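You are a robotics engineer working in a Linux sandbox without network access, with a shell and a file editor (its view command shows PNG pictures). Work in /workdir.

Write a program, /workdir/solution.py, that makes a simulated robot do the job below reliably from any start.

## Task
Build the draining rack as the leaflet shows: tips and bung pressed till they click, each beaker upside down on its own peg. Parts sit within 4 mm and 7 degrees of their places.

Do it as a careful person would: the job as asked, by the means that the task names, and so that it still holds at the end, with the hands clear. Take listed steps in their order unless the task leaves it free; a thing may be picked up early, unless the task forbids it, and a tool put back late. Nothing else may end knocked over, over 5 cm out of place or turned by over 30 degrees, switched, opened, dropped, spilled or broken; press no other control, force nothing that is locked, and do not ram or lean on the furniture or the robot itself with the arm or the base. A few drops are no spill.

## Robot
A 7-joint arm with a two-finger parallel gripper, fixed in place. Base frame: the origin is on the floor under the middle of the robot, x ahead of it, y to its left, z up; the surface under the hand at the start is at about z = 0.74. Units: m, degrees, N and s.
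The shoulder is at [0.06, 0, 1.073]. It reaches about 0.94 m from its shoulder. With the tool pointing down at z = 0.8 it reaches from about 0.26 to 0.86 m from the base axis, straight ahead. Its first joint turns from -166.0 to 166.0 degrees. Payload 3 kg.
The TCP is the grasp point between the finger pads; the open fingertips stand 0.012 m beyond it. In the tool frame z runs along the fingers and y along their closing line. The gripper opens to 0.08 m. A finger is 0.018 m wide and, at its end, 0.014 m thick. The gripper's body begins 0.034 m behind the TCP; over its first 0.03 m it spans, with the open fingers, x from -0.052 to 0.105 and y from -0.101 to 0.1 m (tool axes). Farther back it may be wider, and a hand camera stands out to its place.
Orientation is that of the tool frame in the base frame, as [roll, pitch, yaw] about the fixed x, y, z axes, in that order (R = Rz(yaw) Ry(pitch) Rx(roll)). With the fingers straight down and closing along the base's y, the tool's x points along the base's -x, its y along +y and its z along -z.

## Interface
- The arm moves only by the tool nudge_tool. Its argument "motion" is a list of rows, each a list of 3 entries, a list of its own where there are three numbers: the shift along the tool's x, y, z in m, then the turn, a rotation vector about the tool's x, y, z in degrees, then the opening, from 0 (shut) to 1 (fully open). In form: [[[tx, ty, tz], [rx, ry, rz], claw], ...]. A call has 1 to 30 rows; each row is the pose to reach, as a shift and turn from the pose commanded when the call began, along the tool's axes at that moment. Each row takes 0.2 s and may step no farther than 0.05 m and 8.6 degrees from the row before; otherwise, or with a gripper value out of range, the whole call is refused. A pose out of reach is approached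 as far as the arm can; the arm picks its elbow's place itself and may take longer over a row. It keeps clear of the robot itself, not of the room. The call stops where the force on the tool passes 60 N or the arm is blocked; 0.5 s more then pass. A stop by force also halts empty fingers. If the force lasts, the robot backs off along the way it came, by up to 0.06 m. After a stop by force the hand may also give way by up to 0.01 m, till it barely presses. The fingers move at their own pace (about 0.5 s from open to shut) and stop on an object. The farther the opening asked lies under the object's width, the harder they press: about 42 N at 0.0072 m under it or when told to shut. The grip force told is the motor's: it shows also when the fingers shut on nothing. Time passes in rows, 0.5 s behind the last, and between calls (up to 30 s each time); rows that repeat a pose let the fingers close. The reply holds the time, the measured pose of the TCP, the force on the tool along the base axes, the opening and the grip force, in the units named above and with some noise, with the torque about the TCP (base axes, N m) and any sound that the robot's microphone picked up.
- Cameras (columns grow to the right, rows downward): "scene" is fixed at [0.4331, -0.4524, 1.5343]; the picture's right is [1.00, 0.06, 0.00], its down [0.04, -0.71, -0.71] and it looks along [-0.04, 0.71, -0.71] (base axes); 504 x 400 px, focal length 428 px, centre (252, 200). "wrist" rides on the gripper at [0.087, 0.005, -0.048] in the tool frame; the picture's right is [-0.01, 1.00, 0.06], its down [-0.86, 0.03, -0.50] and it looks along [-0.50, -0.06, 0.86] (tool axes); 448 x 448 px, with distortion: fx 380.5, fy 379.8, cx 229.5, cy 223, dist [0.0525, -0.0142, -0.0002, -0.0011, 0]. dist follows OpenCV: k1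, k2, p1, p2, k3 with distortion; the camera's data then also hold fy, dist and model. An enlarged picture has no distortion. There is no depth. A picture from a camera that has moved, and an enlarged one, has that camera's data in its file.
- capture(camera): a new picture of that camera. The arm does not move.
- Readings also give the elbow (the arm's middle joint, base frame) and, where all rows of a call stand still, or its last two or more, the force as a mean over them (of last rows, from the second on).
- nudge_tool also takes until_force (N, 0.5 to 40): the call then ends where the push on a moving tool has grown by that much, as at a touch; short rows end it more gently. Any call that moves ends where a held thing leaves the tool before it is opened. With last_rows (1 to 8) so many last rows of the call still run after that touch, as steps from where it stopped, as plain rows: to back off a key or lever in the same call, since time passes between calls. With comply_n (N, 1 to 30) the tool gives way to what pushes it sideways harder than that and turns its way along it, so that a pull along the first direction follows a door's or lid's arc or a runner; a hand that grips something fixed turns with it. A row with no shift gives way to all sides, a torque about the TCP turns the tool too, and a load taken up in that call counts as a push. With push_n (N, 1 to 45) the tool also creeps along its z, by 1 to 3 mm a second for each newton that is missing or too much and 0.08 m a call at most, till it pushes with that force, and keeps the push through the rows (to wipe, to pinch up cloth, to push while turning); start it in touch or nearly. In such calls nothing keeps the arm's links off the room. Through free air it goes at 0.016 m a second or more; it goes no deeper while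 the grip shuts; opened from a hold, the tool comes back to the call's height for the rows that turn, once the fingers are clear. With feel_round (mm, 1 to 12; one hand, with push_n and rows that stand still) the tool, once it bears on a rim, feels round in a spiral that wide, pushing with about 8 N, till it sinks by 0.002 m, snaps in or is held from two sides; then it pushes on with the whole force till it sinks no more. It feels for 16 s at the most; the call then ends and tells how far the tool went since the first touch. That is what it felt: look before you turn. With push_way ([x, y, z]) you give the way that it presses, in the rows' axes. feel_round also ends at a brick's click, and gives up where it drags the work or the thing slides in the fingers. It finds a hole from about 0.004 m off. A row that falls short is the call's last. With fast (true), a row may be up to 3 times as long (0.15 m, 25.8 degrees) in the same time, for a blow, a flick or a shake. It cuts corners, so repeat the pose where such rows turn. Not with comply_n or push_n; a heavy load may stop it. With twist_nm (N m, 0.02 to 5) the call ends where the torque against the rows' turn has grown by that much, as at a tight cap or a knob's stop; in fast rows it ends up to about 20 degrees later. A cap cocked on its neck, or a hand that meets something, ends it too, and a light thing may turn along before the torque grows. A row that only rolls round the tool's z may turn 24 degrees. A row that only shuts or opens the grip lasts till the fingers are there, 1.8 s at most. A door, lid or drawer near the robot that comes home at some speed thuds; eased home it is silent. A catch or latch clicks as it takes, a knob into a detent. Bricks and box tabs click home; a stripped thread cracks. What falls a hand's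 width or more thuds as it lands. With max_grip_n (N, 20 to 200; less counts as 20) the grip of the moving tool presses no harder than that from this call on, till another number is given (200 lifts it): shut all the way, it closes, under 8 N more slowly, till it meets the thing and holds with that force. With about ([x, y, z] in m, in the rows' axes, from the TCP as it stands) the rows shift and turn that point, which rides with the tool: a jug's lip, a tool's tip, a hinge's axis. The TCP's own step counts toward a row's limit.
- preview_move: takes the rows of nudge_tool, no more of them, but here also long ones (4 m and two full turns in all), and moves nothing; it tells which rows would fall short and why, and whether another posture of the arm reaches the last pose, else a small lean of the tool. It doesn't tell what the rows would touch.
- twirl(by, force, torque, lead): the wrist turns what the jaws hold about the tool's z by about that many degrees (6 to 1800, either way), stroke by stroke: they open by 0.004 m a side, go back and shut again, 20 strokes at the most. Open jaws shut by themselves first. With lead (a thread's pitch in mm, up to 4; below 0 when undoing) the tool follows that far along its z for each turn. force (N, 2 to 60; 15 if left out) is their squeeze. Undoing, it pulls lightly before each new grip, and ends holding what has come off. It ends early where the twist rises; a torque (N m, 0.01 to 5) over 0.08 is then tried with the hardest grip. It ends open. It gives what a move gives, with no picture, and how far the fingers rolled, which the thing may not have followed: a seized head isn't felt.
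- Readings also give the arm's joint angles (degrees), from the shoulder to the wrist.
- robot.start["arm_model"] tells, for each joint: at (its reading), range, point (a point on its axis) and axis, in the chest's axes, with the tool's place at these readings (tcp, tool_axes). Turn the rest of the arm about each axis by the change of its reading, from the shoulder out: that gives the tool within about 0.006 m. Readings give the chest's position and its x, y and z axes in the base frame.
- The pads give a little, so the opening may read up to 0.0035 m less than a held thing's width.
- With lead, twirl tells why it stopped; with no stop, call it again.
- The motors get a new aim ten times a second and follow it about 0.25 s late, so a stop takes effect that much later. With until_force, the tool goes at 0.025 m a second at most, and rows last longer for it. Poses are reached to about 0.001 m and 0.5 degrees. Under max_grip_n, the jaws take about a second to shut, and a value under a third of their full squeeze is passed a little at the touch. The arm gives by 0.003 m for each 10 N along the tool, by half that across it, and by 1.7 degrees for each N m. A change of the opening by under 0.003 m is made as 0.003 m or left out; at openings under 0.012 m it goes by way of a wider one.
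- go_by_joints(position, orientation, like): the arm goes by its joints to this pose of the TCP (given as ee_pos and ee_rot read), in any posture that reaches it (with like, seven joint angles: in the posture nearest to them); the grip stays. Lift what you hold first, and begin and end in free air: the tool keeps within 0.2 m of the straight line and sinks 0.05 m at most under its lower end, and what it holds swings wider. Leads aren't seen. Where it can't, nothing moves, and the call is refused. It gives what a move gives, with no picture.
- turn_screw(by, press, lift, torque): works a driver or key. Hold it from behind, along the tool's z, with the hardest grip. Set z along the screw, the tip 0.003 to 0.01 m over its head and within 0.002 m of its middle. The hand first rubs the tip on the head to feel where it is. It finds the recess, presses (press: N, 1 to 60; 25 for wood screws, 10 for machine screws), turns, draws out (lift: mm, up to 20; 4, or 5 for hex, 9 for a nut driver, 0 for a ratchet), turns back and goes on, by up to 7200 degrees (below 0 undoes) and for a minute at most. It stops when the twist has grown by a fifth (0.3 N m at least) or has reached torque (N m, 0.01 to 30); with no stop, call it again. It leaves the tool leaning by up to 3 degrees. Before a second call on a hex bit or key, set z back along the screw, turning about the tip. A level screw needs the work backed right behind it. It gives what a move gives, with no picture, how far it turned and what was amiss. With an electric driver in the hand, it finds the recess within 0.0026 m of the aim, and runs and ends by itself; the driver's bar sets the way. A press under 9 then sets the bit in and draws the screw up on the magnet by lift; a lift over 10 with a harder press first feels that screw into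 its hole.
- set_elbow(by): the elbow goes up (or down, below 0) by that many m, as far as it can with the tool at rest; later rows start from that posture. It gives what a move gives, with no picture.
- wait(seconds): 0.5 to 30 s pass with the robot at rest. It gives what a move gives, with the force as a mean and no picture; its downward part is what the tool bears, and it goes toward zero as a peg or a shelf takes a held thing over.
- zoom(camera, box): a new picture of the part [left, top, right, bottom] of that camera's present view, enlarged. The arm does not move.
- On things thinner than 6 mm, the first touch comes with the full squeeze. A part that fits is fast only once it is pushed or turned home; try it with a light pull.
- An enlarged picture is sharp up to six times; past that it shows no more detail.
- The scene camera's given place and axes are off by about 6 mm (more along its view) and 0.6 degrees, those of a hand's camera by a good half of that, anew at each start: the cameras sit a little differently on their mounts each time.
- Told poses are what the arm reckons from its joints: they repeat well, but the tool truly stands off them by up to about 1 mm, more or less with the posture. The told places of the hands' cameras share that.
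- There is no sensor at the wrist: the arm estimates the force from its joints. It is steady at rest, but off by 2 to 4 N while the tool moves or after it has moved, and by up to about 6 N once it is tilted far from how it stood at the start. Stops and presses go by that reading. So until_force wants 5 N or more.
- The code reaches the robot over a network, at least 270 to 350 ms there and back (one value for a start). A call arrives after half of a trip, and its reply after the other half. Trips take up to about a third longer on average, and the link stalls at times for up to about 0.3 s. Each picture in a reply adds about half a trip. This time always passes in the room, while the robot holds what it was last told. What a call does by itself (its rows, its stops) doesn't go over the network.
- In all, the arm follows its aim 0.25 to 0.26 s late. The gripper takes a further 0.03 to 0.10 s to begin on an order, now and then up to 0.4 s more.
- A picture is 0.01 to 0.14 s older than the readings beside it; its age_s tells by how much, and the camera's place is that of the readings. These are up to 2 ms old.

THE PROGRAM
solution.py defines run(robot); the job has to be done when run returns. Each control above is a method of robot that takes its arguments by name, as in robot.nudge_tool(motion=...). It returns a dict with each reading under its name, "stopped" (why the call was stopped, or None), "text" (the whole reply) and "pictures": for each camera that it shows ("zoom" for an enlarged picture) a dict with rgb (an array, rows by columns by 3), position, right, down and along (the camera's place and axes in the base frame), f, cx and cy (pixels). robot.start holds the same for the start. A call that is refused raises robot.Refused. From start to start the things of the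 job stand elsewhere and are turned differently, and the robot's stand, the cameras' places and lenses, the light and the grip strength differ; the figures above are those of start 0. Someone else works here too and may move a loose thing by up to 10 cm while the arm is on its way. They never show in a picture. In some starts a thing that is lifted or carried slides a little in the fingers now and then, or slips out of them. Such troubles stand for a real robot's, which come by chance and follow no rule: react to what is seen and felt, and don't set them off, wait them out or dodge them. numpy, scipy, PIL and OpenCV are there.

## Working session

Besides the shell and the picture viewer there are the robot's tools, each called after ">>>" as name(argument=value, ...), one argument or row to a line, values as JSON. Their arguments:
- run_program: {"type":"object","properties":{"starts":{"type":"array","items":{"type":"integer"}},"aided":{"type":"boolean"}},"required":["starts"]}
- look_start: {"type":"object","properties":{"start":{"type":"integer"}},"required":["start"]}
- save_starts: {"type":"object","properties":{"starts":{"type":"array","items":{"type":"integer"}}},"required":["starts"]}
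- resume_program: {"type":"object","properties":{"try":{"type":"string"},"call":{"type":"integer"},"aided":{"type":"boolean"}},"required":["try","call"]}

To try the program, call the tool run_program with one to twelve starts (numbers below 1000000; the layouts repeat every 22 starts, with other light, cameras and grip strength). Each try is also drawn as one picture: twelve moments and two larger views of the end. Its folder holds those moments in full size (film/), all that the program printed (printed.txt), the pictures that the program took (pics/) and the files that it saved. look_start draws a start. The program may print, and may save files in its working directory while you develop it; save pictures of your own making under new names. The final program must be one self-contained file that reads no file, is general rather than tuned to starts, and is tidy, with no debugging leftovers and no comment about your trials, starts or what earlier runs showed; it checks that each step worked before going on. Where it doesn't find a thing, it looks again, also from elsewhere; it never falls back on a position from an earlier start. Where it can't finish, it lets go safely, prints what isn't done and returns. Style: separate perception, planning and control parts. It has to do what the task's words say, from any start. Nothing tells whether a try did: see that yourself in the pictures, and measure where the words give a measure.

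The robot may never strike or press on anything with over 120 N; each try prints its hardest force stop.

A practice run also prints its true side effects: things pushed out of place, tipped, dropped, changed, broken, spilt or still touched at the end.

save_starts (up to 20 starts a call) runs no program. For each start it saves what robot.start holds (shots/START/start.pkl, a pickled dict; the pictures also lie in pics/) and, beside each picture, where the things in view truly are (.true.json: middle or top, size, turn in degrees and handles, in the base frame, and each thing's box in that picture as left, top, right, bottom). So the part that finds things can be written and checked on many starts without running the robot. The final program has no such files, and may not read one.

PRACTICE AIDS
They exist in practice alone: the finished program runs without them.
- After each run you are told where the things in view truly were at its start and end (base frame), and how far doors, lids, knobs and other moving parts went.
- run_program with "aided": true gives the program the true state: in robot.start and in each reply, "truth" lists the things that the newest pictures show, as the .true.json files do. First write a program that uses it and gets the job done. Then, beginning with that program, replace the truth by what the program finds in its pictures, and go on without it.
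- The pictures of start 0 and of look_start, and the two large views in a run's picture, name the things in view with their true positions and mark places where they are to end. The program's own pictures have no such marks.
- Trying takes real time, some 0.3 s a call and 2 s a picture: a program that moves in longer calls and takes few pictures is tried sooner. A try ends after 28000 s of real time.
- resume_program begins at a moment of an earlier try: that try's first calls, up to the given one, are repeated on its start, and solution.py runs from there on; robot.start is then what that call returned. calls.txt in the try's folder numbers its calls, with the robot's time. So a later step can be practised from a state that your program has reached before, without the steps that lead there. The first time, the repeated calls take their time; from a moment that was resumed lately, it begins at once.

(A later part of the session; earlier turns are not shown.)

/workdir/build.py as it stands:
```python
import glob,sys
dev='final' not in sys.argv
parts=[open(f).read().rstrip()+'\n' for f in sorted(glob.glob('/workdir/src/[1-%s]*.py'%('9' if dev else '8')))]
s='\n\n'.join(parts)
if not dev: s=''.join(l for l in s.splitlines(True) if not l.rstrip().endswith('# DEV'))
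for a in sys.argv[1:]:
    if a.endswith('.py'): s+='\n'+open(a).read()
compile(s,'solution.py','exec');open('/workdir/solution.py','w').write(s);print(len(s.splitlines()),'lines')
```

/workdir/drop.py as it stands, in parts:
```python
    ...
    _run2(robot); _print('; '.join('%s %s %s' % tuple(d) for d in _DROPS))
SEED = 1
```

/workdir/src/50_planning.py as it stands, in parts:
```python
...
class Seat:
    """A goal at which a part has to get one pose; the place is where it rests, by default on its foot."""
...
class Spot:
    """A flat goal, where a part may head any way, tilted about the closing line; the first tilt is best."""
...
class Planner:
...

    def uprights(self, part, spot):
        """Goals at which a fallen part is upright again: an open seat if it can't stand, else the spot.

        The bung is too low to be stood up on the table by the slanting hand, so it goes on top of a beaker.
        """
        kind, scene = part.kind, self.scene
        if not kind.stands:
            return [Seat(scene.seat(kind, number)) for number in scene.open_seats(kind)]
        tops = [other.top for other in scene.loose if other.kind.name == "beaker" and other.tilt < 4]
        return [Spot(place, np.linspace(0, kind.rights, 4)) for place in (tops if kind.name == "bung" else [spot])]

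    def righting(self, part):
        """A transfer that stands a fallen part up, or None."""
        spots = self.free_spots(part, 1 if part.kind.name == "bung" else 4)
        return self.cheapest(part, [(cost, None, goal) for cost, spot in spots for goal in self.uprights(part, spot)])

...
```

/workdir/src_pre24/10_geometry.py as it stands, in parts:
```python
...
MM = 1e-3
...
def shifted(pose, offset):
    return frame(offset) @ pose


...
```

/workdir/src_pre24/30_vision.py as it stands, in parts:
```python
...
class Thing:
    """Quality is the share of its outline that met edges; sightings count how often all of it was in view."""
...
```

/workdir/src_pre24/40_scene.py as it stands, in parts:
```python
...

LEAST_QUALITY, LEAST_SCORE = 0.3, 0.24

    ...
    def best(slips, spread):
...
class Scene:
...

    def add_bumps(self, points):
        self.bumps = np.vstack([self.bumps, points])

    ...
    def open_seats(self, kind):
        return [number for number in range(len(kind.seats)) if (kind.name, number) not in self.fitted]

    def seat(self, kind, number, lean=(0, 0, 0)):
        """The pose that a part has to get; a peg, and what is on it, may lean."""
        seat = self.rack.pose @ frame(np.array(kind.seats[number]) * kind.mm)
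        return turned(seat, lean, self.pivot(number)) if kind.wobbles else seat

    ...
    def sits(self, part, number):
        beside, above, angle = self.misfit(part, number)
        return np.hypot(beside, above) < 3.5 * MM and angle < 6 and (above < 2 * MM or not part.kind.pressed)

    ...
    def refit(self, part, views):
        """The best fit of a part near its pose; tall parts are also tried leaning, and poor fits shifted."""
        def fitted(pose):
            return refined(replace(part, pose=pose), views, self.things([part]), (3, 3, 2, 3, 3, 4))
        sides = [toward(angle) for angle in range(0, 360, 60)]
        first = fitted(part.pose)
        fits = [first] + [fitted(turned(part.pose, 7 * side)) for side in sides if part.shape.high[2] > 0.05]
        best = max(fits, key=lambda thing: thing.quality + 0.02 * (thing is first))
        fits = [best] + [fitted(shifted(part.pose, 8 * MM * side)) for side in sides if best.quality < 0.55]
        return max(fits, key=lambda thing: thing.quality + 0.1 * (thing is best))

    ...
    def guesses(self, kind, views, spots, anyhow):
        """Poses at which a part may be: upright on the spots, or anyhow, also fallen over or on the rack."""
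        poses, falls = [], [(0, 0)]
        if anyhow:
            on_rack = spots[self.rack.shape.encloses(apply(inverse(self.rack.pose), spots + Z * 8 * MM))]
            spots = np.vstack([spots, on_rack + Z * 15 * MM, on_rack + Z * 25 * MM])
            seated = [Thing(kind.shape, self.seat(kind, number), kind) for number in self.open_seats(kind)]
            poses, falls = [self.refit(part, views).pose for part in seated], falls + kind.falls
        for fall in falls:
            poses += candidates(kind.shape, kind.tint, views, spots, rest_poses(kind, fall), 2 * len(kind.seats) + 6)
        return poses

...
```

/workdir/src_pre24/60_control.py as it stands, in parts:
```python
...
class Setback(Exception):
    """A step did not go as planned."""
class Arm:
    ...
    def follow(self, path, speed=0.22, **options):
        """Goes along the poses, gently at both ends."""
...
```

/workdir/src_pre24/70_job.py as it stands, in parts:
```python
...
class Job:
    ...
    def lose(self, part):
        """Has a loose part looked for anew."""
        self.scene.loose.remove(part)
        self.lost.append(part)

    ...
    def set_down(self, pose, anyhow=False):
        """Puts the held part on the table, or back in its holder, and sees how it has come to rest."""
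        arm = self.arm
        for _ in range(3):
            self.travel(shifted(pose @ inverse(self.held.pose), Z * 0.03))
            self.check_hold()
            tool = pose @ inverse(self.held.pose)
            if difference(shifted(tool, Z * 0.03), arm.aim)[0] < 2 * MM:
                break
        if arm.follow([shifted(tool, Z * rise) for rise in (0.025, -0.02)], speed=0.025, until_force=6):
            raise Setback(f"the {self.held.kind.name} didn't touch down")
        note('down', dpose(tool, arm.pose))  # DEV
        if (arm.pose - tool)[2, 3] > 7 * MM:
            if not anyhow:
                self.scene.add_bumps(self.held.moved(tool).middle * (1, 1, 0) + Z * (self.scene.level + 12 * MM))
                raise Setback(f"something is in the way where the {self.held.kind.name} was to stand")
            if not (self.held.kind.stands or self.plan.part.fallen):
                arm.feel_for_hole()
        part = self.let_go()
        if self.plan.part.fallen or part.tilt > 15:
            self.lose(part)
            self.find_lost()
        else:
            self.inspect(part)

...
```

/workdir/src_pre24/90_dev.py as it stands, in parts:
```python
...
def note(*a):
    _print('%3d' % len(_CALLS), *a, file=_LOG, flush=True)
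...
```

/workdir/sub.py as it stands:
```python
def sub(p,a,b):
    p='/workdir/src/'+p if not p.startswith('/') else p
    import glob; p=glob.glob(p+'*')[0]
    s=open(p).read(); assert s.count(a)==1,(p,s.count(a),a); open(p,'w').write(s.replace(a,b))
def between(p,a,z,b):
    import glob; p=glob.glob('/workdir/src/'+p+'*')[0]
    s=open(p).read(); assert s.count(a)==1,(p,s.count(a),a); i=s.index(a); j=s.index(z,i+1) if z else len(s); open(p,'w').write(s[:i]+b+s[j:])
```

```bash
cd /workdir && python3 ev.py tip runs/023_start{2,7} | cut -c1-900; cat > /tmp/e3.py <<'EOF'
from sub import *
sub('40','''    def add_bumps(''','''    def stools(self, kind):
        """Raised places on which to stand a part up: the bung is too low for the slanting hand to do it on the table."""
        return [other.top for other in self.loose if (kind.name, other.kind.name) == ("bung", "beaker") and other.tilt < 4]

    def add_bumps(''')
sub('40','''            seated = [Thing(kind.shape, self.seat(kind, number), kind) for number in self.open_seats(kind)]
            poses, falls = [self.refit(part, views).pose for part in seated], falls + kind.falls
''','''            perches = [self.seat(kind, number) for number in self.open_seats(kind)] + [*map(frame, self.stools(kind))]
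            poses = [self.refit(Thing(kind.shape, pose, kind), views).pose for pose in perches]
            falls += kind.falls
''')
between('50','    def uprights(','    def righting(','''    def uprights(self, part, spot):
        """Goals at which a fallen part is upright again: an open seat if it can't stand, else a stool or the spot."""
        kind, scene = part.kind, self.scene
        if not kind.stands:
            return [Seat(scene.seat(kind, number)) for number in scene.open_seats(kind)]
        return [Spot(place, np.linspace(0, kind.rights, 4)) for place in scene.stools(kind) or [spot]]

''')
sub('50','1 if part.kind.name == "bung" else 4','1 if self.scene.stools(part.kind) else 4')
between('70','''        if arm.follow([shifted(tool, Z * rise) for rise in (0.025, -0.02)]''','''        note('down\'''','''        lowest = -5 * MM if self.plan.part.fallen else -20 * MM
        touched = not arm.follow([shifted(tool, Z * rise) for rise in (0.025, lowest)], speed=0.025, until_force=6)
        if not (touched or self.plan.part.fallen):
            raise Setback(f"the {self.held.kind.name} didn't touch down")
''')
sub('70','''        if not (clicked or scene.sits(part, number)):
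''','''        if not clicked and not (scene.sits(part, number) and (part.quality > GOOD_QUALITY or not kind.clicks)):
            self.lose(part)
''')
sub('40','LEAST_QUALITY, LEAST_SCORE = 0.3, 0.24','LEAST_QUALITY, GOOD_QUALITY, LEAST_SCORE = 0.3, 0.55, 0.24')
sub('40','if best.quality < 0.55]','if best.quality < GOOD_QUALITY]')
EOF
python3 /tmp/e3.py; (timeout 500 python3 t_near.py 49:173 8:281 3:123 | cut -c1-400)
```

```text
* 2 @570 tip h137: STOP! F(611,392,744 s.58 t89) . Tbeaker@604(Spot 0>0 c0) . . noroom!+ FAILED
* 7 @470 tip h126: STOP! F(545,399,756 s.67 t2) . Tbeaker@505(Spot 0>0 c0) . T@549(Seat 1>0 c4) gone! F(403,567,760 s.79 t0) . T@586(Seat 2>0 c14) met! F(545,399,756 s.71 t1) T@602(Seat 1>0 c21) nohold! F(545,397,756 s.68 t1) T@622(Seat 1>0 c21) SEATEDT@647
49:173 ['hoop'] 4 9s FOUND hoop [471 368 797] t180 s0.43 | best [423 419 796] t5 s0.57 [423 419 796] t5 s0.57 [471 368 797] t180 s0.43
8:281 ['hoop'] 4 9s FOUND hoop [707 188 775] t180 s0.46 | best [707 188 775] t180 s0.46 [707 188 775] t180 s0.46 [707 188 775] t0 s0.20
3:123 ['bung'] 4 2s FOUND bung [ 438 -632  757] t89 s0.67 | best [ 441 -632  754] t2 s0.41 [ 439 -635  758] t95 s0.40 [ 442 -629  757] t79 s0.39
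```

```bash
cd /workdir && cat lg.sh; ./lg.sh 023_start2 484 512 | cut -c1-190; ./lg.sh 023_start7 360 384 | cut -c1-190
```

```text
#!/bin/bash
# lg.sh DIR FROM TO
awk -v a=$2 -v b=$3 '$1>=a && $1<=b' runs/$1/dev.txt | sed -E 's/joints allow a turn about the tool.s z of: \[[^]]*\]//; s/the force on the tool changed by as much as was asked; the commanded pose now lies on the row.s line, as far along as the tool got/TOUCH/; s/mean force:/mf/; s/the tool went since the first touch/went/; s/stops so far[^N]*N//; s/ +/ /g; s/\[ /[/g'
484 > nudge 25 t1006 [533.3 168.3 859. ] F [0.1 -0.2 2.2] w11.3 g62 j3 18
485 hand peg 0 w 11.3 r 0.84 | [0. -0.1 0.1] [0. 0. -0.1] q 0.78 | [0. -0.1 0.1] [0. -0. -0.1] q 0.78 | [-0. -0.2 0.2] [0. -0. -0.1] q 0.78
485 rack [-0.3 0.4 -0.1] [-0. 0. -0.] q 0.64 s 0.23
486 > nudge 1 t1008 [533.1 168.2 854.9] F [-0.3 -0.4 1.6] w11.3 g62 j3 18
487 > nudge 9 {'until_force': 7} t1010 [533.3 168.7 840.3] F [0.6 -1. 2. ] w11.3 g62 j3 18 stopped in row 6: TOUCH
487 touch [0.5 -0.1 11.5] [-0. 0.3 -0.1]
488 > nudge 3 t1011 [533.8 168.2 839.2] F [-2.8 -1. 17.1] w11.3 g62 j3 18
489 > nudge 3 t1013 [533. 168.3 837.4] F [-0.8 -2.2 22.9] w11.3 g61 j3 18
490 > nudge 3 t1014 [533.2 168.4 837. ] F [-1.9 -2.4 25.9] w11.3 g62 j3 18
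491 > nudge 2 t1015 [533. 168.8 837. ] F [2.4 0.1 1.7] w11.3 g62 j3 18
491 pressed [0.2 0. 8.2] [0.1 -0.2 0.1] False
492 > nudge 2 t1016 [533.1 168.8 837.2] F [0.2 -1. 1.6] w22.3 g0 j3 18
493 > nudge 7 t1019 [532.4 168. 904.5] F [-0.1 -0.3 -0.9] w22.3 g0 j3 18
495 > nudge 3 t1021 [532.2 168.2 949.6] F [0.9 -0.3 0. ] w22.3 g0 j3 18
496 > go_by 0 t1024 [549.8 150.6 967.5] F [1.3 -1.6 0.4] w22.3 g0 j3 9
497 rack [0.4 -0.1 -0.4] [0. -0. 0.] q 0.64 s 0.72
497 update peg True 2 [0.4 -0.1 0.3] [-0.3 -0.2 -2.2] q 0.67 z 25.8 tilt 0.5
497 TOP PRESS [0.3 8.8 0.3] False
498 > nudge 2 t1027 [549.7 150.6 967.3] F [1.2 -1.4 0.5] w0.0 g44 j3 9
499 > nudge 15 t1030 [535.3 180.4 881.7] F [0.5 -0.7 2.6] w0.0 g44 j3 5
500 > nudge 9 {'until_force': 7} t1033 [535.6 180.4 867.1] F [1. 0. 1.3] w0.0 g44 j3 5 stopped in row 7: TOUCH
501 > nudge 3 t1034 [537.2 181.3 866.9] F [0.3 0. 13.4] w0.0 g43 j3 5
502 > nudge 3 t1036 [537.2 181.2 866.7] F [0.9 1.3 25. ] w0.0 g43 j3 5
503 > nudge 3 t1037 [536.2 181.1 865.5] F [1.3 1.1 30.7] w0.0 g43 j3 5
504 > nudge 3 t1038 [535.9 180.1 862.6] F [0.4 0.5 32.6] w0.0 g44 j3 5
505 > nudge 3 t1040 [535.9 180.9 858.2] F [0.2 0.3 34.3] w0.0 g44 j3 5
506 > nudge 3 t1041 [535.9 180.8 858.2] F [-2.5 -0.6 42.3] w0.0 g44 j3 5
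507 > nudge 3 t1043 [535.9 180.6 858.1] F [-3.1 -0.9 50.5] w0.0 g44 j3 5
508 > nudge 5 t1044 [535.8 180.7 858.4] F [-0.9 -1.5 5.7] w0.0 g44 j3 5
509 > nudge 5 t1046 [535.5 180.4 897.7] F [0.7 -0.7 0.1] w0.0 g44 j3 6
510 > nudge 2 t1048 [535.5 180.4 897.6] F [0.7 -0.5 0.2] w30.0 g0 j3 6
512 > nudge 15 t1052 [549.6 150.6 959.4] F [1.6 0.2 0.5] w30.0 g0 j3 10
360 > go_by 0 t751 [495.5 312.6 984.7] F [0.9 0.6 0.3] w21.3 g0 j3 16
362 > go_by 0 t754 [461. 281.3 980.1] F [0.4 0.4 1.2] w21.3 g0 j3 16
364 > go_by 0 t758 [514.1 238. 980.6] F [-0.9 0.9 0.6] w21.3 g0 j3 5
366 > nudge 13 t762 [565.8 283. 979.7] F [0. 0.1 1.2] w21.3 g0 j3 10
367 rack [-0.1 -0. 0.3] [-0. -0. 0.] q 0.68 s 2.30
367 found peg [512.8 291.7 823. ] score 0.56>0.56 tilt 2 flip 0.00
367 missing [] level 749.2 scale 0.955 [81.9 42.9 149.9 -115.2]
369 > nudge 14 t772 [491.6 226.9 976.7] F [-0.1 -0.2 0.9] w21.3 g0 j3 7
370 rack [-0.1 -0.3 -0.3] [-0. -0. 0.] q 0.71 s 1.04
370 update peg True 2 [-0.3 -0. -0.4] [-0. -0.2 -1.3] q 0.61 z 26.0 tilt 1.4
370 TOP PRESS [0.1 10. 0.2] False
371 > nudge 2 t775 [491.7 227. 977. ] F [-0.2 -0.1 0.8] w0.0 g27 j3 7
372 > nudge 10 t778 [513.2 292.2 897.6] F [0.6 0.4 -0.2] w0.0 g27 j3 1
373 > nudge 9 {'until_force': 7} t780 [513.3 292.7 882.2] F [0.3 -0.1 0.4] w0.0 g27 j3 1 stopped in row 6: TOUCH
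374 > nudge 3 t781 [513.9 293. 880.3] F [1.1 0.5 8.8] w0.0 g27 j3 1
375 > nudge 3 t783 [513.9 292.6 875.2] F [0.9 0.1 10.5] w0.0 g28 j3 1
376 > nudge 3 t784 [513.7 293.3 872.3] F [-1.8 -0.4 16.9] w0.0 g28 j3 1
377 > nudge 3 t786 [514.2 293.5 872.3] F [-2.4 -1. 28.1] w0.0 g27 j3 1
378 > nudge 3 t787 [514.2 293.3 872.3] F [-3.7 -1.9 35.9] w0.0 g27 j3 1
379 > nudge 3 t788 [513.7 293. 872.2] F [-3. -1.9 43.7] w0.0 g27 j3 1
380 > nudge 3 t790 [513.4 292.9 872.2] F [-3.6 -2.5 49.8] w0.0 g27 j3 1
381 > nudge 3 t791 [513.1 292.4 872.3] F [-3.6 -2.6 53.6] w0.0 g27 j3 1
382 > nudge 5 t793 [512.7 292.2 872.5] F [-0.1 -0.9 0.4] w0.0 g27 j3 2
383 > nudge 5 t795 [512.6 292.3 912.4] F [-0.4 0.3 0.9] w0.0 g27 j3 2
384 > nudge 2 t796 [512.6 292.4 912.7] F [-0.5 0.3 1. ] w29.9 g0 j3 2
```

```bash
cd /workdir && cat t_sur2.py; (timeout 560 python3 t_sur2.py 020_start44 020_start45 020_start47 020_start48 020_start49 020_start36 > /tmp/a.txt 2>&1 & timeout 560 python3 t_sur2.py 020_start50 020_start51 020_start52 020_start53 020_start55 020_start56 > /tmp/b.txt 2>&1; wait; cat /tmp/a.txt /tmp/b.txt | cut -c1-330)
```

```text
from lib import *
import lib

for d in sys.argv[1:]:
    r=Run(d); last=r.states[0]['n'] if r.states else 99
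    views=[r.view(n) for n in r.shots if n<=last][1:]; cam=r.camera; cam.learn_cast(views)
    t=time.time()
    sc=Scene(*calibrate(cam,views,0.74),r.kin.shoulder); sc.find_leaflet(views[:14]); t1=time.time(); sc.find_parts(views,sc.spots(sc.rack.middle,.65),False)
    print(d,'%.0f+%.0f s'%(t1-t,time.time()-t1),[k.name for k in sc.missing()],len(hubs([p.middle for p in sc.loose],[],.18)))
    print('  ',*['%s %.2f'%(k,min([sc.score(p,views) for p in sc.loose if p.kind.name==k] or [0])) for k in sc.kinds])
    found tip [123.7  569.22 746.06] score 0.75>0.75 tilt 2
    found beaker [377.75 804.33 772.22] score 0.72>0.71 tilt 1
    found tip [ 80.1  644.7  745.88] score 0.71>0.71 tilt 3
    found tip [140.13 632.55 749.83] score 0.66>0.66 tilt 5
    found tip [282.28 546.61 750.09] score 0.64>0.65 tilt 3
    found bung [174.59 515.99 751.06] score 0.62>0.63 tilt 2
    found beaker [232.23 594.23 776.97] score 0.62>0.62 tilt 0
    found beaker [246.03 678.11 776.49] score 0.61>0.63 tilt 0
    found grate [541.1  -70.63 761.31] score 0.61>0.61 tilt 0
    found insert [635.32 -54.52 794.65] score 0.57>0.57 tilt 0
    found dish [506.13  20.26 754.89] score 0.56>0.57 tilt 1
    found beaker [361.52 654.11 776.52] score 0.55>0.55 tilt 0
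    found pot [319.35 589.27 781.76] score 0.51>0.53 tilt 0
    found hoop [611.8   42.22 788.62] score 0.50>0.50 tilt 4
    found hoop [595.21  88.78 788.41] score 0.46>0.47 tilt 4
    found peg [708.11 -35.   793.13] score 0.45>0.45 tilt 0
    found hoop [578.34 135.79 788.84] score 0.42>0.43 tilt 4
    found peg [664.79  83.33 792.37] score 0.41>0.42 tilt 1
    found peg [683.95  53.67 792.79] score 0.41>0.46 tilt 0
    found peg [679.4  144.61 792.38] score 0.40>0.42 tilt 0
020_start44 6+33 s [] 3
   dish 0.57 bung 0.63 grate 0.61 hoop 0.43 pot 0.53 insert 0.58 peg 0.42 tip 0.65 beaker 0.58
    found tip [ 59.91 725.51 744.14] score 0.77>0.77 tilt 2
    found tip [291.79 591.7  748.11] score 0.77>0.77 tilt 1
    found tip [159.41 586.38 744.25] score 0.77>0.77 tilt 0
    found bung [220.87 659.08 752.99] score 0.74>0.74 tilt 0
    found tip [190.16 678.05 748.17] score 0.69>0.71 tilt 2
    found beaker [359.59 688.82 774.19] score 0.69>0.68 tilt 0
    found beaker [278.54 720.83 774.17] score 0.64>0.65 tilt 1
    found grate [625.08  69.91 757.94] score 0.63>0.63 tilt 0
    found beaker [379.07 766.17 773.79] score 0.63>0.67 tilt 1
    found beaker [224.5  781.97 773.97] score 0.61>0.66 tilt 1
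    found dish [542.91 143.19 752.71] score 0.57>0.57 tilt 1
    found insert [679.62 142.72 790.38] score 0.54>0.55 tilt 0
    found peg [646.81 284.09 788.68] score 0.47>0.47 tilt 0
    found peg [747.88 170.03 788.15] score 0.43>0.43 tilt 0
    found pot [243.68 848.63 778.04] score 0.42>0.46 tilt 3
    found hoop [642.52 177.66 785.1 ] score 0.41>0.41 tilt 4
    found peg [673.81 258.31 788.82] score 0.41>0.44 tilt 0
    found hoop [568.46 239.03 784.91] score 0.41>0.41 tilt 4
    found peg [718.24 221.66 789.08] score 0.41>0.42 tilt 0
    found hoop [605.68 208.26 784.66] score 0.35>0.35 tilt 4
020_start45 6+38 s [] 2
   dish 0.57 bung 0.74 grate 0.64 hoop 0.35 pot 0.46 insert 0.60 peg 0.42 tip 0.71 beaker 0.65
    found tip [675.59 116.73 753.91] score 0.76>0.76 tilt 2
    found beaker [800.02 312.49 779.37] score 0.75>0.75 tilt 1
    found tip [461.54 332.09 753.42] score 0.75>0.75 tilt 1
    found tip [640.05 225.59 757.93] score 0.68>0.68 tilt 3
    found grate [ 420.4  -461.9   767.02] score 0.66>0.66 tilt 1
    found bung [724.01 265.03 762.44] score 0.65>0.65 tilt 2
    found beaker [621.3  380.25 783.28] score 0.65>0.64 tilt 1
    found tip [647.4  258.74 757.57] score 0.64>0.65 tilt 3
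    found beaker [586.57 293.66 783.14] score 0.64>0.63 tilt 1
    found beaker [704.64 410.08 783.29] score 0.63>0.65 tilt 1
    found insert [ 549.63 -451.48  798.69] score 0.59>0.59 tilt 0
    found dish [ 429.04 -296.35  761.52] score 0.53>0.53 tilt 1
    found pot [527.18 236.91 786.87] score 0.50>0.51 tilt 0
    found hoop [ 514.62 -361.08  793.45] score 0.48>0.48 tilt 5
    found peg [ 614.15 -368.16  797.67] score 0.47>0.47 tilt 0
    found peg [ 627.07 -426.25  797.65] score 0.44>0.46 tilt 0
    found hoop [ 504.34 -267.36  793.56] score 0.43>0.43 tilt 4
    found peg [ 579.9  -288.18  797.39] score 0.42>0.43 tilt 0
    found hoop [ 509.72 -314.58  793.42] score 0.41>0.41 tilt 5
    found peg [ 568.52 -335.41  797.38] score 0.38>0.40 tilt 1
020_start47 6+33 s [] 3
   dish 0.53 bung 0.65 grate 0.66 hoop 0.41 pot 0.51 insert 0.60 peg 0.40 tip 0.68 beaker 0.64
    found tip [362.41 340.72 753.47] score 0.78>0.78 tilt 0
    found tip [372.61 397.41 753.44] score 0.76>0.76 tilt 0
    found tip [506.74 354.46 756.96] score 0.75>0.75 tilt 1
    found beaker [729.79 555.93 780.33] score 0.69>0.69 tilt 1
    found tip [459.09 309.04 756.86] score 0.67>0.67 tilt 1
    found beaker [631.23 510.48 784.14] score 0.67>0.66 tilt 0
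    found bung [386.25 451.24 758.68] score 0.66>0.66 tilt 1
    found beaker [532.65 520.37 784.73] score 0.64>0.64 tilt 0
    found grate [ 447.48 -263.69  767.81] score 0.64>0.64 tilt 0
    found dish [ 441.2  -168.47  761.43] score 0.63>0.63 tilt 1
    found beaker [619.88 377.55 784.18] score 0.62>0.62 tilt 0
    found insert [ 565.03 -272.59  802.31] score 0.59>0.59 tilt 0
    found pot [529.51 419.51 790.1 ] score 0.57>0.56 tilt 1
    found hoop [ 558.25 -211.98  796.58] score 0.47>0.47 tilt 5
    found hoop [ 548.06 -161.41  796.51] score 0.46>0.46 tilt 5
    found peg [ 646.12 -262.35  800.14] score 0.45>0.45 tilt 0
    found peg [ 638.49 -165.05  800.91] score 0.44>0.44 tilt 0
    found hoop [ 537.48 -111.28  796.34] score 0.43>0.43 tilt 6
    found peg [642.16 -80.24 799.86] score 0.43>0.43 tilt 0
    found peg [ 650.98 -225.81  800.58] score 0.42>0.43 tilt 1
020_start48 5+33 s [] 3
   dish 0.63 bung 0.66 grate 0.64 hoop 0.43 pot 0.56 insert 0.61 peg 0.43 tip 0.67 beaker 0.64
    found beaker [228.49 500.74 769.4 ] score 0.73>0.73 tilt 0
    found beaker [443.38 789.44 768.46] score 0.73>0.73 tilt 1
    found tip [307.07 686.86 745.86] score 0.70>0.70 tilt 4
    found tip [273.34 448.42 742.73] score 0.69>0.69 tilt 2
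    found tip [243.53 657.52 745.98] score 0.69>0.69 tilt 5
    found bung [401.71 543.11 750.87] score 0.67>0.67 tilt 1
    found tip [245.28 591.14 746.13] score 0.67>0.67 tilt 5
    found beaker [381.39 643.15 773.03] score 0.66>0.67 tilt 0
    found grate [651.96 -49.15 757.04] score 0.65>0.65 tilt 1
    found beaker [365.62 495.35 773.04] score 0.64>0.64 tilt 0
    found dish [566.29  54.88 751.43] score 0.56>0.56 tilt 0
    found insert [727.49  -2.1  790.38] score 0.54>0.54 tilt 0
    found pot [482.27 576.93 777.57] score 0.52>0.52 tilt 0
    found hoop [688.25  48.66 784.61] score 0.43>0.42 tilt 5
    found hoop [634.82 133.32 784.48] score 0.42>0.42 tilt 5
    found peg [776.92  68.55 788.97] score 0.41>0.41 tilt 0
    found peg [792.47  34.17 788.68] score 0.40>0.40 tilt 0
    found hoop [661.48  90.66 784.5 ] score 0.39>0.40 tilt 5
    found peg [695.02 153.67 788.19] score 0.39>0.40 tilt 1
    found peg [734.   135.4  788.26] score 0.37>0.38 tilt 0
020_start49 6+35 s [] 3
   dish 0.56 bung 0.70 grate 0.65 hoop 0.40 pot 0.52 insert 0.56 peg 0.38 tip 0.69 beaker 0.64
    found tip [191.29 529.71 737.42] score 0.74>0.74 tilt 0
    found tip [208.2  487.04 737.42] score 0.72>0.72 tilt 0
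    found tip [259.16 604.15 741.72] score 0.70>0.70 tilt 4
    found beaker [506.2  770.7  765.73] score 0.69>0.67 tilt 2
    found bung [375.06 480.84 746.77] score 0.68>0.68 tilt 1
    found tip [209.51 643.7  741.87] score 0.63>0.63 tilt 5
    found beaker [385.66 559.68 769.84] score 0.60>0.60 tilt 1
    found grate [667.65  -0.01 752.59] score 0.59>0.59 tilt 1
    found beaker [329.83 674.98 769.47] score 0.58>0.61 tilt 1
    found beaker [495.   575.71 769.36] score 0.58>0.58 tilt 1
    found insert [780.92  30.21 787.31] score 0.54>0.55 tilt 0
    found dish [603.52  89.03 746.9 ] score 0.50>0.50 tilt 1
    found peg [843.62  66.96 786.76] score 0.48>0.48 tilt 0
    found peg [773.25 169.02 786.6 ] score 0.47>0.47 tilt 0
    found hoop [717.62  94.45 781.35] score 0.43>0.43 tilt 5
    found hoop [659.4  179.84 781.67] score 0.43>0.43 tilt 5
    found peg [738.2  219.94 786.53] score 0.41>0.41 tilt 0
    found pot [415.14 640.46 774.18] score 0.38>0.39 tilt 0
    found hoop [688.15 136.97 781.67] score 0.37>0.38 tilt 4
    found peg [799.57 144.14 785.47] score 0.36>0.41 tilt 1
020_start36 6+38 s [] 3
   dish 0.50 bung 0.68 grate 0.59 hoop 0.38 pot 0.39 insert 0.57 peg 0.41 tip 0.63 beaker 0.58
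    found tip [327.6  565.07 749.18] score 0.77>0.76 tilt 2
    found bung [370.78 611.98 753.99] score 0.75>0.75 tilt 2
    found beaker [109.86 541.76 771.22] score 0.73>0.73 tilt 0
    found tip [150.64 501.73 745.45] score 0.73>0.73 tilt 1
    found beaker [365.57 762.52 771.28] score 0.70>0.70 tilt 1
    found beaker [223.98 544.12 775.07] score 0.70>0.70 tilt 0
    found tip [374.   508.13 748.93] score 0.66>0.66 tilt 2
    found beaker [222.78 644.66 775.62] score 0.64>0.63 tilt 1
    found tip [266.69 574.53 749.23] score 0.62>0.68 tilt 1
    found insert [689.32  -9.95 790.9 ] score 0.58>0.58 tilt 0
    found grate [613.05 -44.74 759.  ] score 0.57>0.57 tilt 1
    found dish [563.81  63.77 753.86] score 0.55>0.55 tilt 0
    found pot [274.25 704.8  779.71] score 0.52>0.52 tilt 1
    found hoop [681.46  83.66 785.47] score 0.50>0.50 tilt 5
    found peg [797.29  54.8  790.56] score 0.49>0.49 tilt 0
    found peg [734.6  151.54 790.61] score 0.48>0.48 tilt 0
    found peg [703.12 199.7  790.74] score 0.46>0.46 tilt 0
    found hoop [629.26 164.15 786.02] score 0.46>0.46 tilt 5
    found hoop [655.52 123.75 785.73] score 0.45>0.45 tilt 5
    found peg [775.49 126.11 789.7 ] score 0.39>0.42 tilt 0
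020_start50 6+35 s [] 2
   dish 0.55 bung 0.75 grate 0.57 hoop 0.45 pot 0.52 insert 0.58 peg 0.42 tip 0.66 beaker 0.63
    found tip [429.58 487.04 760.2 ] score 0.79>0.79 tilt 1
    found tip [411.01 547.01 760.13] score 0.78>0.78 tilt 2
    found tip [469.06 562.27 760.29] score 0.75>0.75 tilt 2
    found beaker [656.83 584.4  782.44] score 0.74>0.74 tilt 1
    found bung [365.04 510.42 765.11] score 0.73>0.73 tilt 1
    found tip [380.37 626.4  760.32] score 0.72>0.72 tilt 2
    found grate [ 430.35 -224.06  769.52] score 0.68>0.68 tilt 0
    found beaker [548.51 549.99 786.66] score 0.65>0.65 tilt 0
    found beaker [582.71 466.01 786.25] score 0.63>0.63 tilt 1
    found beaker [456.48 617.24 786.23] score 0.63>0.63 tilt 0
    found insert [ 565.78 -208.2   801.87] score 0.61>0.61 tilt 0
    found dish [ 417.74 -128.6   763.82] score 0.55>0.55 tilt 1
    found pot [283.   588.85 786.57] score 0.52>0.52 tilt 0
    found hoop [ 528.05 -135.48  796.58] score 0.52>0.52 tilt 4
    found peg [598.86 -42.01 800.93] score 0.47>0.48 tilt 0
    found hoop [522.42 -87.99 796.73] score 0.45>0.45 tilt 4
    found hoop [517.   -40.06 796.86] score 0.42>0.43 tilt 3
    found peg [ 601.84 -131.49  800.45] score 0.42>0.42 tilt 0
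    found peg [ 621.33 -194.5   800.42] score 0.41>0.43 tilt 0
    found peg [605.6  -99.03 800.95] score 0.40>0.40 tilt 0
020_start51 6+32 s [] 3
   dish 0.55 bung 0.73 grate 0.68 hoop 0.43 pot 0.52 insert 0.61 peg 0.40 tip 0.72 beaker 0.63
    found bung [374.35 491.24 746.43] score 0.73>0.73 tilt 0
    found tip [324.54 662.95 741.67] score 0.70>0.70 tilt 6
    found beaker [460.4  531.78 767.71] score 0.67>0.67 tilt 0
    found grate [ 491.89 -124.48  751.37] score 0.65>0.65 tilt 1
    found beaker [545.78 596.43 767.67] score 0.62>0.62 tilt 1
    found tip [321.84 610.89 741.37] score 0.62>0.63 tilt 4
    found beaker [531.94 671.29 767.17] score 0.62>0.63 tilt 1
    found beaker [546.15 507.37 767.78] score 0.61>0.62 tilt 0
    found tip [331.23 523.48 741.76] score 0.60>0.60 tilt 3
    found tip [420.46 579.47 741.38] score 0.58>0.61 tilt 4
    found dish [482.7  -21.58 745.64] score 0.56>0.56 tilt 1
    found insert [ 614.77 -162.97  786.19] score 0.48>0.62 tilt 11
    found hoop [591.37 -57.31 777.45] score 0.47>0.47 tilt 8
    found peg [ 665.65 -100.71  782.03] score 0.45>0.45 tilt 0
    found hoop [598.47 -10.52 778.07] score 0.45>0.45 tilt 8
    found pot [428.82 667.18 769.95] score 0.45>0.45 tilt 1
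    found peg [ 656.91 -156.57  782.2 ] score 0.43>0.45 tilt 0
    found peg [682.49  11.15 782.35] score 0.43>0.43 tilt 0
    found hoop [605.52  35.99 777.92] score 0.43>0.43 tilt 8
    found peg [688.44 -25.92 781.59] score 0.42>0.43 tilt 0
020_start52 6+32 s [] 2
   dish 0.56 bung 0.73 grate 0.65 hoop 0.43 pot 0.45 insert 0.62 peg 0.43 tip 0.60 beaker 0.62
    found tip [  9.82 539.11 745.03] score 0.82>0.81 tilt 2
    found tip [ 97.69 487.63 744.88] score 0.80>0.80 tilt 0
    found tip [173.22 572.31 748.95] score 0.78>0.78 tilt 1
    found tip [269.02 507.54 748.81] score 0.73>0.73 tilt 2
    found beaker [ 68.62 615.81 777.13] score 0.70>0.70 tilt 1
    found bung [101.89 544.47 754.48] score 0.70>0.70 tilt 1
    found beaker [293.57 772.87 772.47] score 0.67>0.67 tilt 0
    found beaker [342.96 593.4  776.42] score 0.64>0.65 tilt 0
    found grate [646.25  18.29 760.01] score 0.64>0.64 tilt 0
    found beaker [167.74 641.85 777.05] score 0.62>0.63 tilt 0
    found insert [723.64  82.76 794.68] score 0.62>0.62 tilt 0
    found dish [567.7   75.98 753.44] score 0.60>0.59 tilt 2
    found peg [638.36 259.37 793.3 ] score 0.53>0.53 tilt 0
    found pot [215.78 702.62 782.32] score 0.53>0.54 tilt 0
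    found peg [798.41 134.19 792.55] score 0.53>0.53 tilt 0
    found peg [717.88 195.01 792.53] score 0.49>0.48 tilt 0
    found peg [689.64 224.7  793.25] score 0.48>0.50 tilt 0
    found hoop [664.81 135.17 788.62] score 0.47>0.48 tilt 4
    found hoop [622.36 163.79 788.61] score 0.45>0.45 tilt 5
    found hoop [579.46 193.08 788.47] score 0.44>0.44 tilt 5
020_start53 6+35 s [] 3
   dish 0.59 bung 0.70 grate 0.65 hoop 0.44 pot 0.54 insert 0.62 peg 0.50 tip 0.73 beaker 0.63
    found bung [104.23 595.04 753.9 ] score 0.78>0.78 tilt 0
    found tip [ 14.89 527.67 745.44] score 0.77>0.77 tilt 1
    found tip [ 74.59 492.43 745.47] score 0.76>0.76 tilt 1
    found tip [ 49.68 611.85 749.07] score 0.73>0.73 tilt 3
    found tip [149.19 638.91 749.23] score 0.68>0.68 tilt 3
    found beaker [195.89 735.42 774.14] score 0.65>0.65 tilt 1
    found grate [647.36 247.55 758.97] score 0.65>0.65 tilt 0
    found beaker [109.34 669.61 774.18] score 0.64>0.65 tilt 1
    found beaker [134.97 755.07 773.89] score 0.62>0.62 tilt 1
    found beaker [ 64.07 788.   773.29] score 0.59>0.59 tilt 1
    found dish [551.92 314.64 753.44] score 0.58>0.58 tilt 1
    found insert [725.   330.9  790.07] score 0.55>0.55 tilt 0
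    found pot [ 16.13 707.63 778.75] score 0.52>0.52 tilt 1
    found peg [727.83 406.79 789.1 ] score 0.51>0.52 tilt 0
    found hoop [658.98 357.01 784.7 ] score 0.49>0.49 tilt 4
    found peg [613.29 462.2  788.47] score 0.47>0.47 tilt 0
    found hoop [620.2  382.96 784.58] score 0.46>0.46 tilt 5
    found hoop [581.1  409.35 784.49] score 0.44>0.45 tilt 5
    found peg [669.54 453.49 788.17] score 0.42>0.45 tilt 0
    found peg [748.74 379.26 788.39] score 0.41>0.44 tilt 0
020_start55 6+32 s [] 2
   dish 0.58 bung 0.78 grate 0.65 hoop 0.45 pot 0.52 insert 0.57 peg 0.44 tip 0.68 beaker 0.61
    found tip [ 81.15 610.92 747.4 ] score 0.76>0.76 tilt 4
    found tip [236.72 553.87 750.71] score 0.69>0.69 tilt 2
    found bung [179.81 587.39 756.05] score 0.68>0.68 tilt 2
    found beaker [420.45 742.88 773.51] score 0.68>0.68 tilt 1
    found beaker [245.63 662.27 777.95] score 0.67>0.67 tilt 0
    found tip [259.83 504.31 750.79] score 0.65>0.65 tilt 0
    found grate [681.15 -61.64 761.55] score 0.62>0.62 tilt 0
    found beaker [433.55 590.27 777.78] score 0.61>0.61 tilt 0
    found tip [255.66 463.51 750.65] score 0.61>0.61 tilt 2
    found beaker [332.15 673.53 777.77] score 0.59>0.59 tilt 1
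    found insert [769.07 -23.27 794.32] score 0.57>0.57 tilt 0
    found dish [590.1   84.16 755.96] score 0.52>0.52 tilt 1
    found peg [823.06 -34.95 793.75] score 0.49>0.49 tilt 0
    found hoop [706.63  36.13 788.79] score 0.45>0.45 tilt 4
    found peg [772.04  93.53 793.41] score 0.45>0.45 tilt 0
    found hoop [687.51  81.   788.59] score 0.44>0.45 tilt 4
    found peg [794.41  39.46 793.73] score 0.44>0.44 tilt 0
    found peg [749.52 147.64 793.18] score 0.42>0.42 tilt 1
    found pot [313.12 575.01 782.27] score 0.40>0.40 tilt 2
    found hoop [668.56 125.82 788.59] score 0.35>0.35 tilt 5
020_start56 5+32 s [] 3
   dish 0.52 bung 0.68 grate 0.62 hoop 0.35 pot 0.40 insert 0.57 peg 0.42 tip 0.61 beaker 0.61
```

```bash
cd /workdir && sed -i 's/^import lib$/import lib; lib.note=lambda *a:None/' t_sur2.py && sed -i 's/^SEED = 1/SEED = 2/' drop.py && python3 build.py drop.py
```

```text
2332 lines
```

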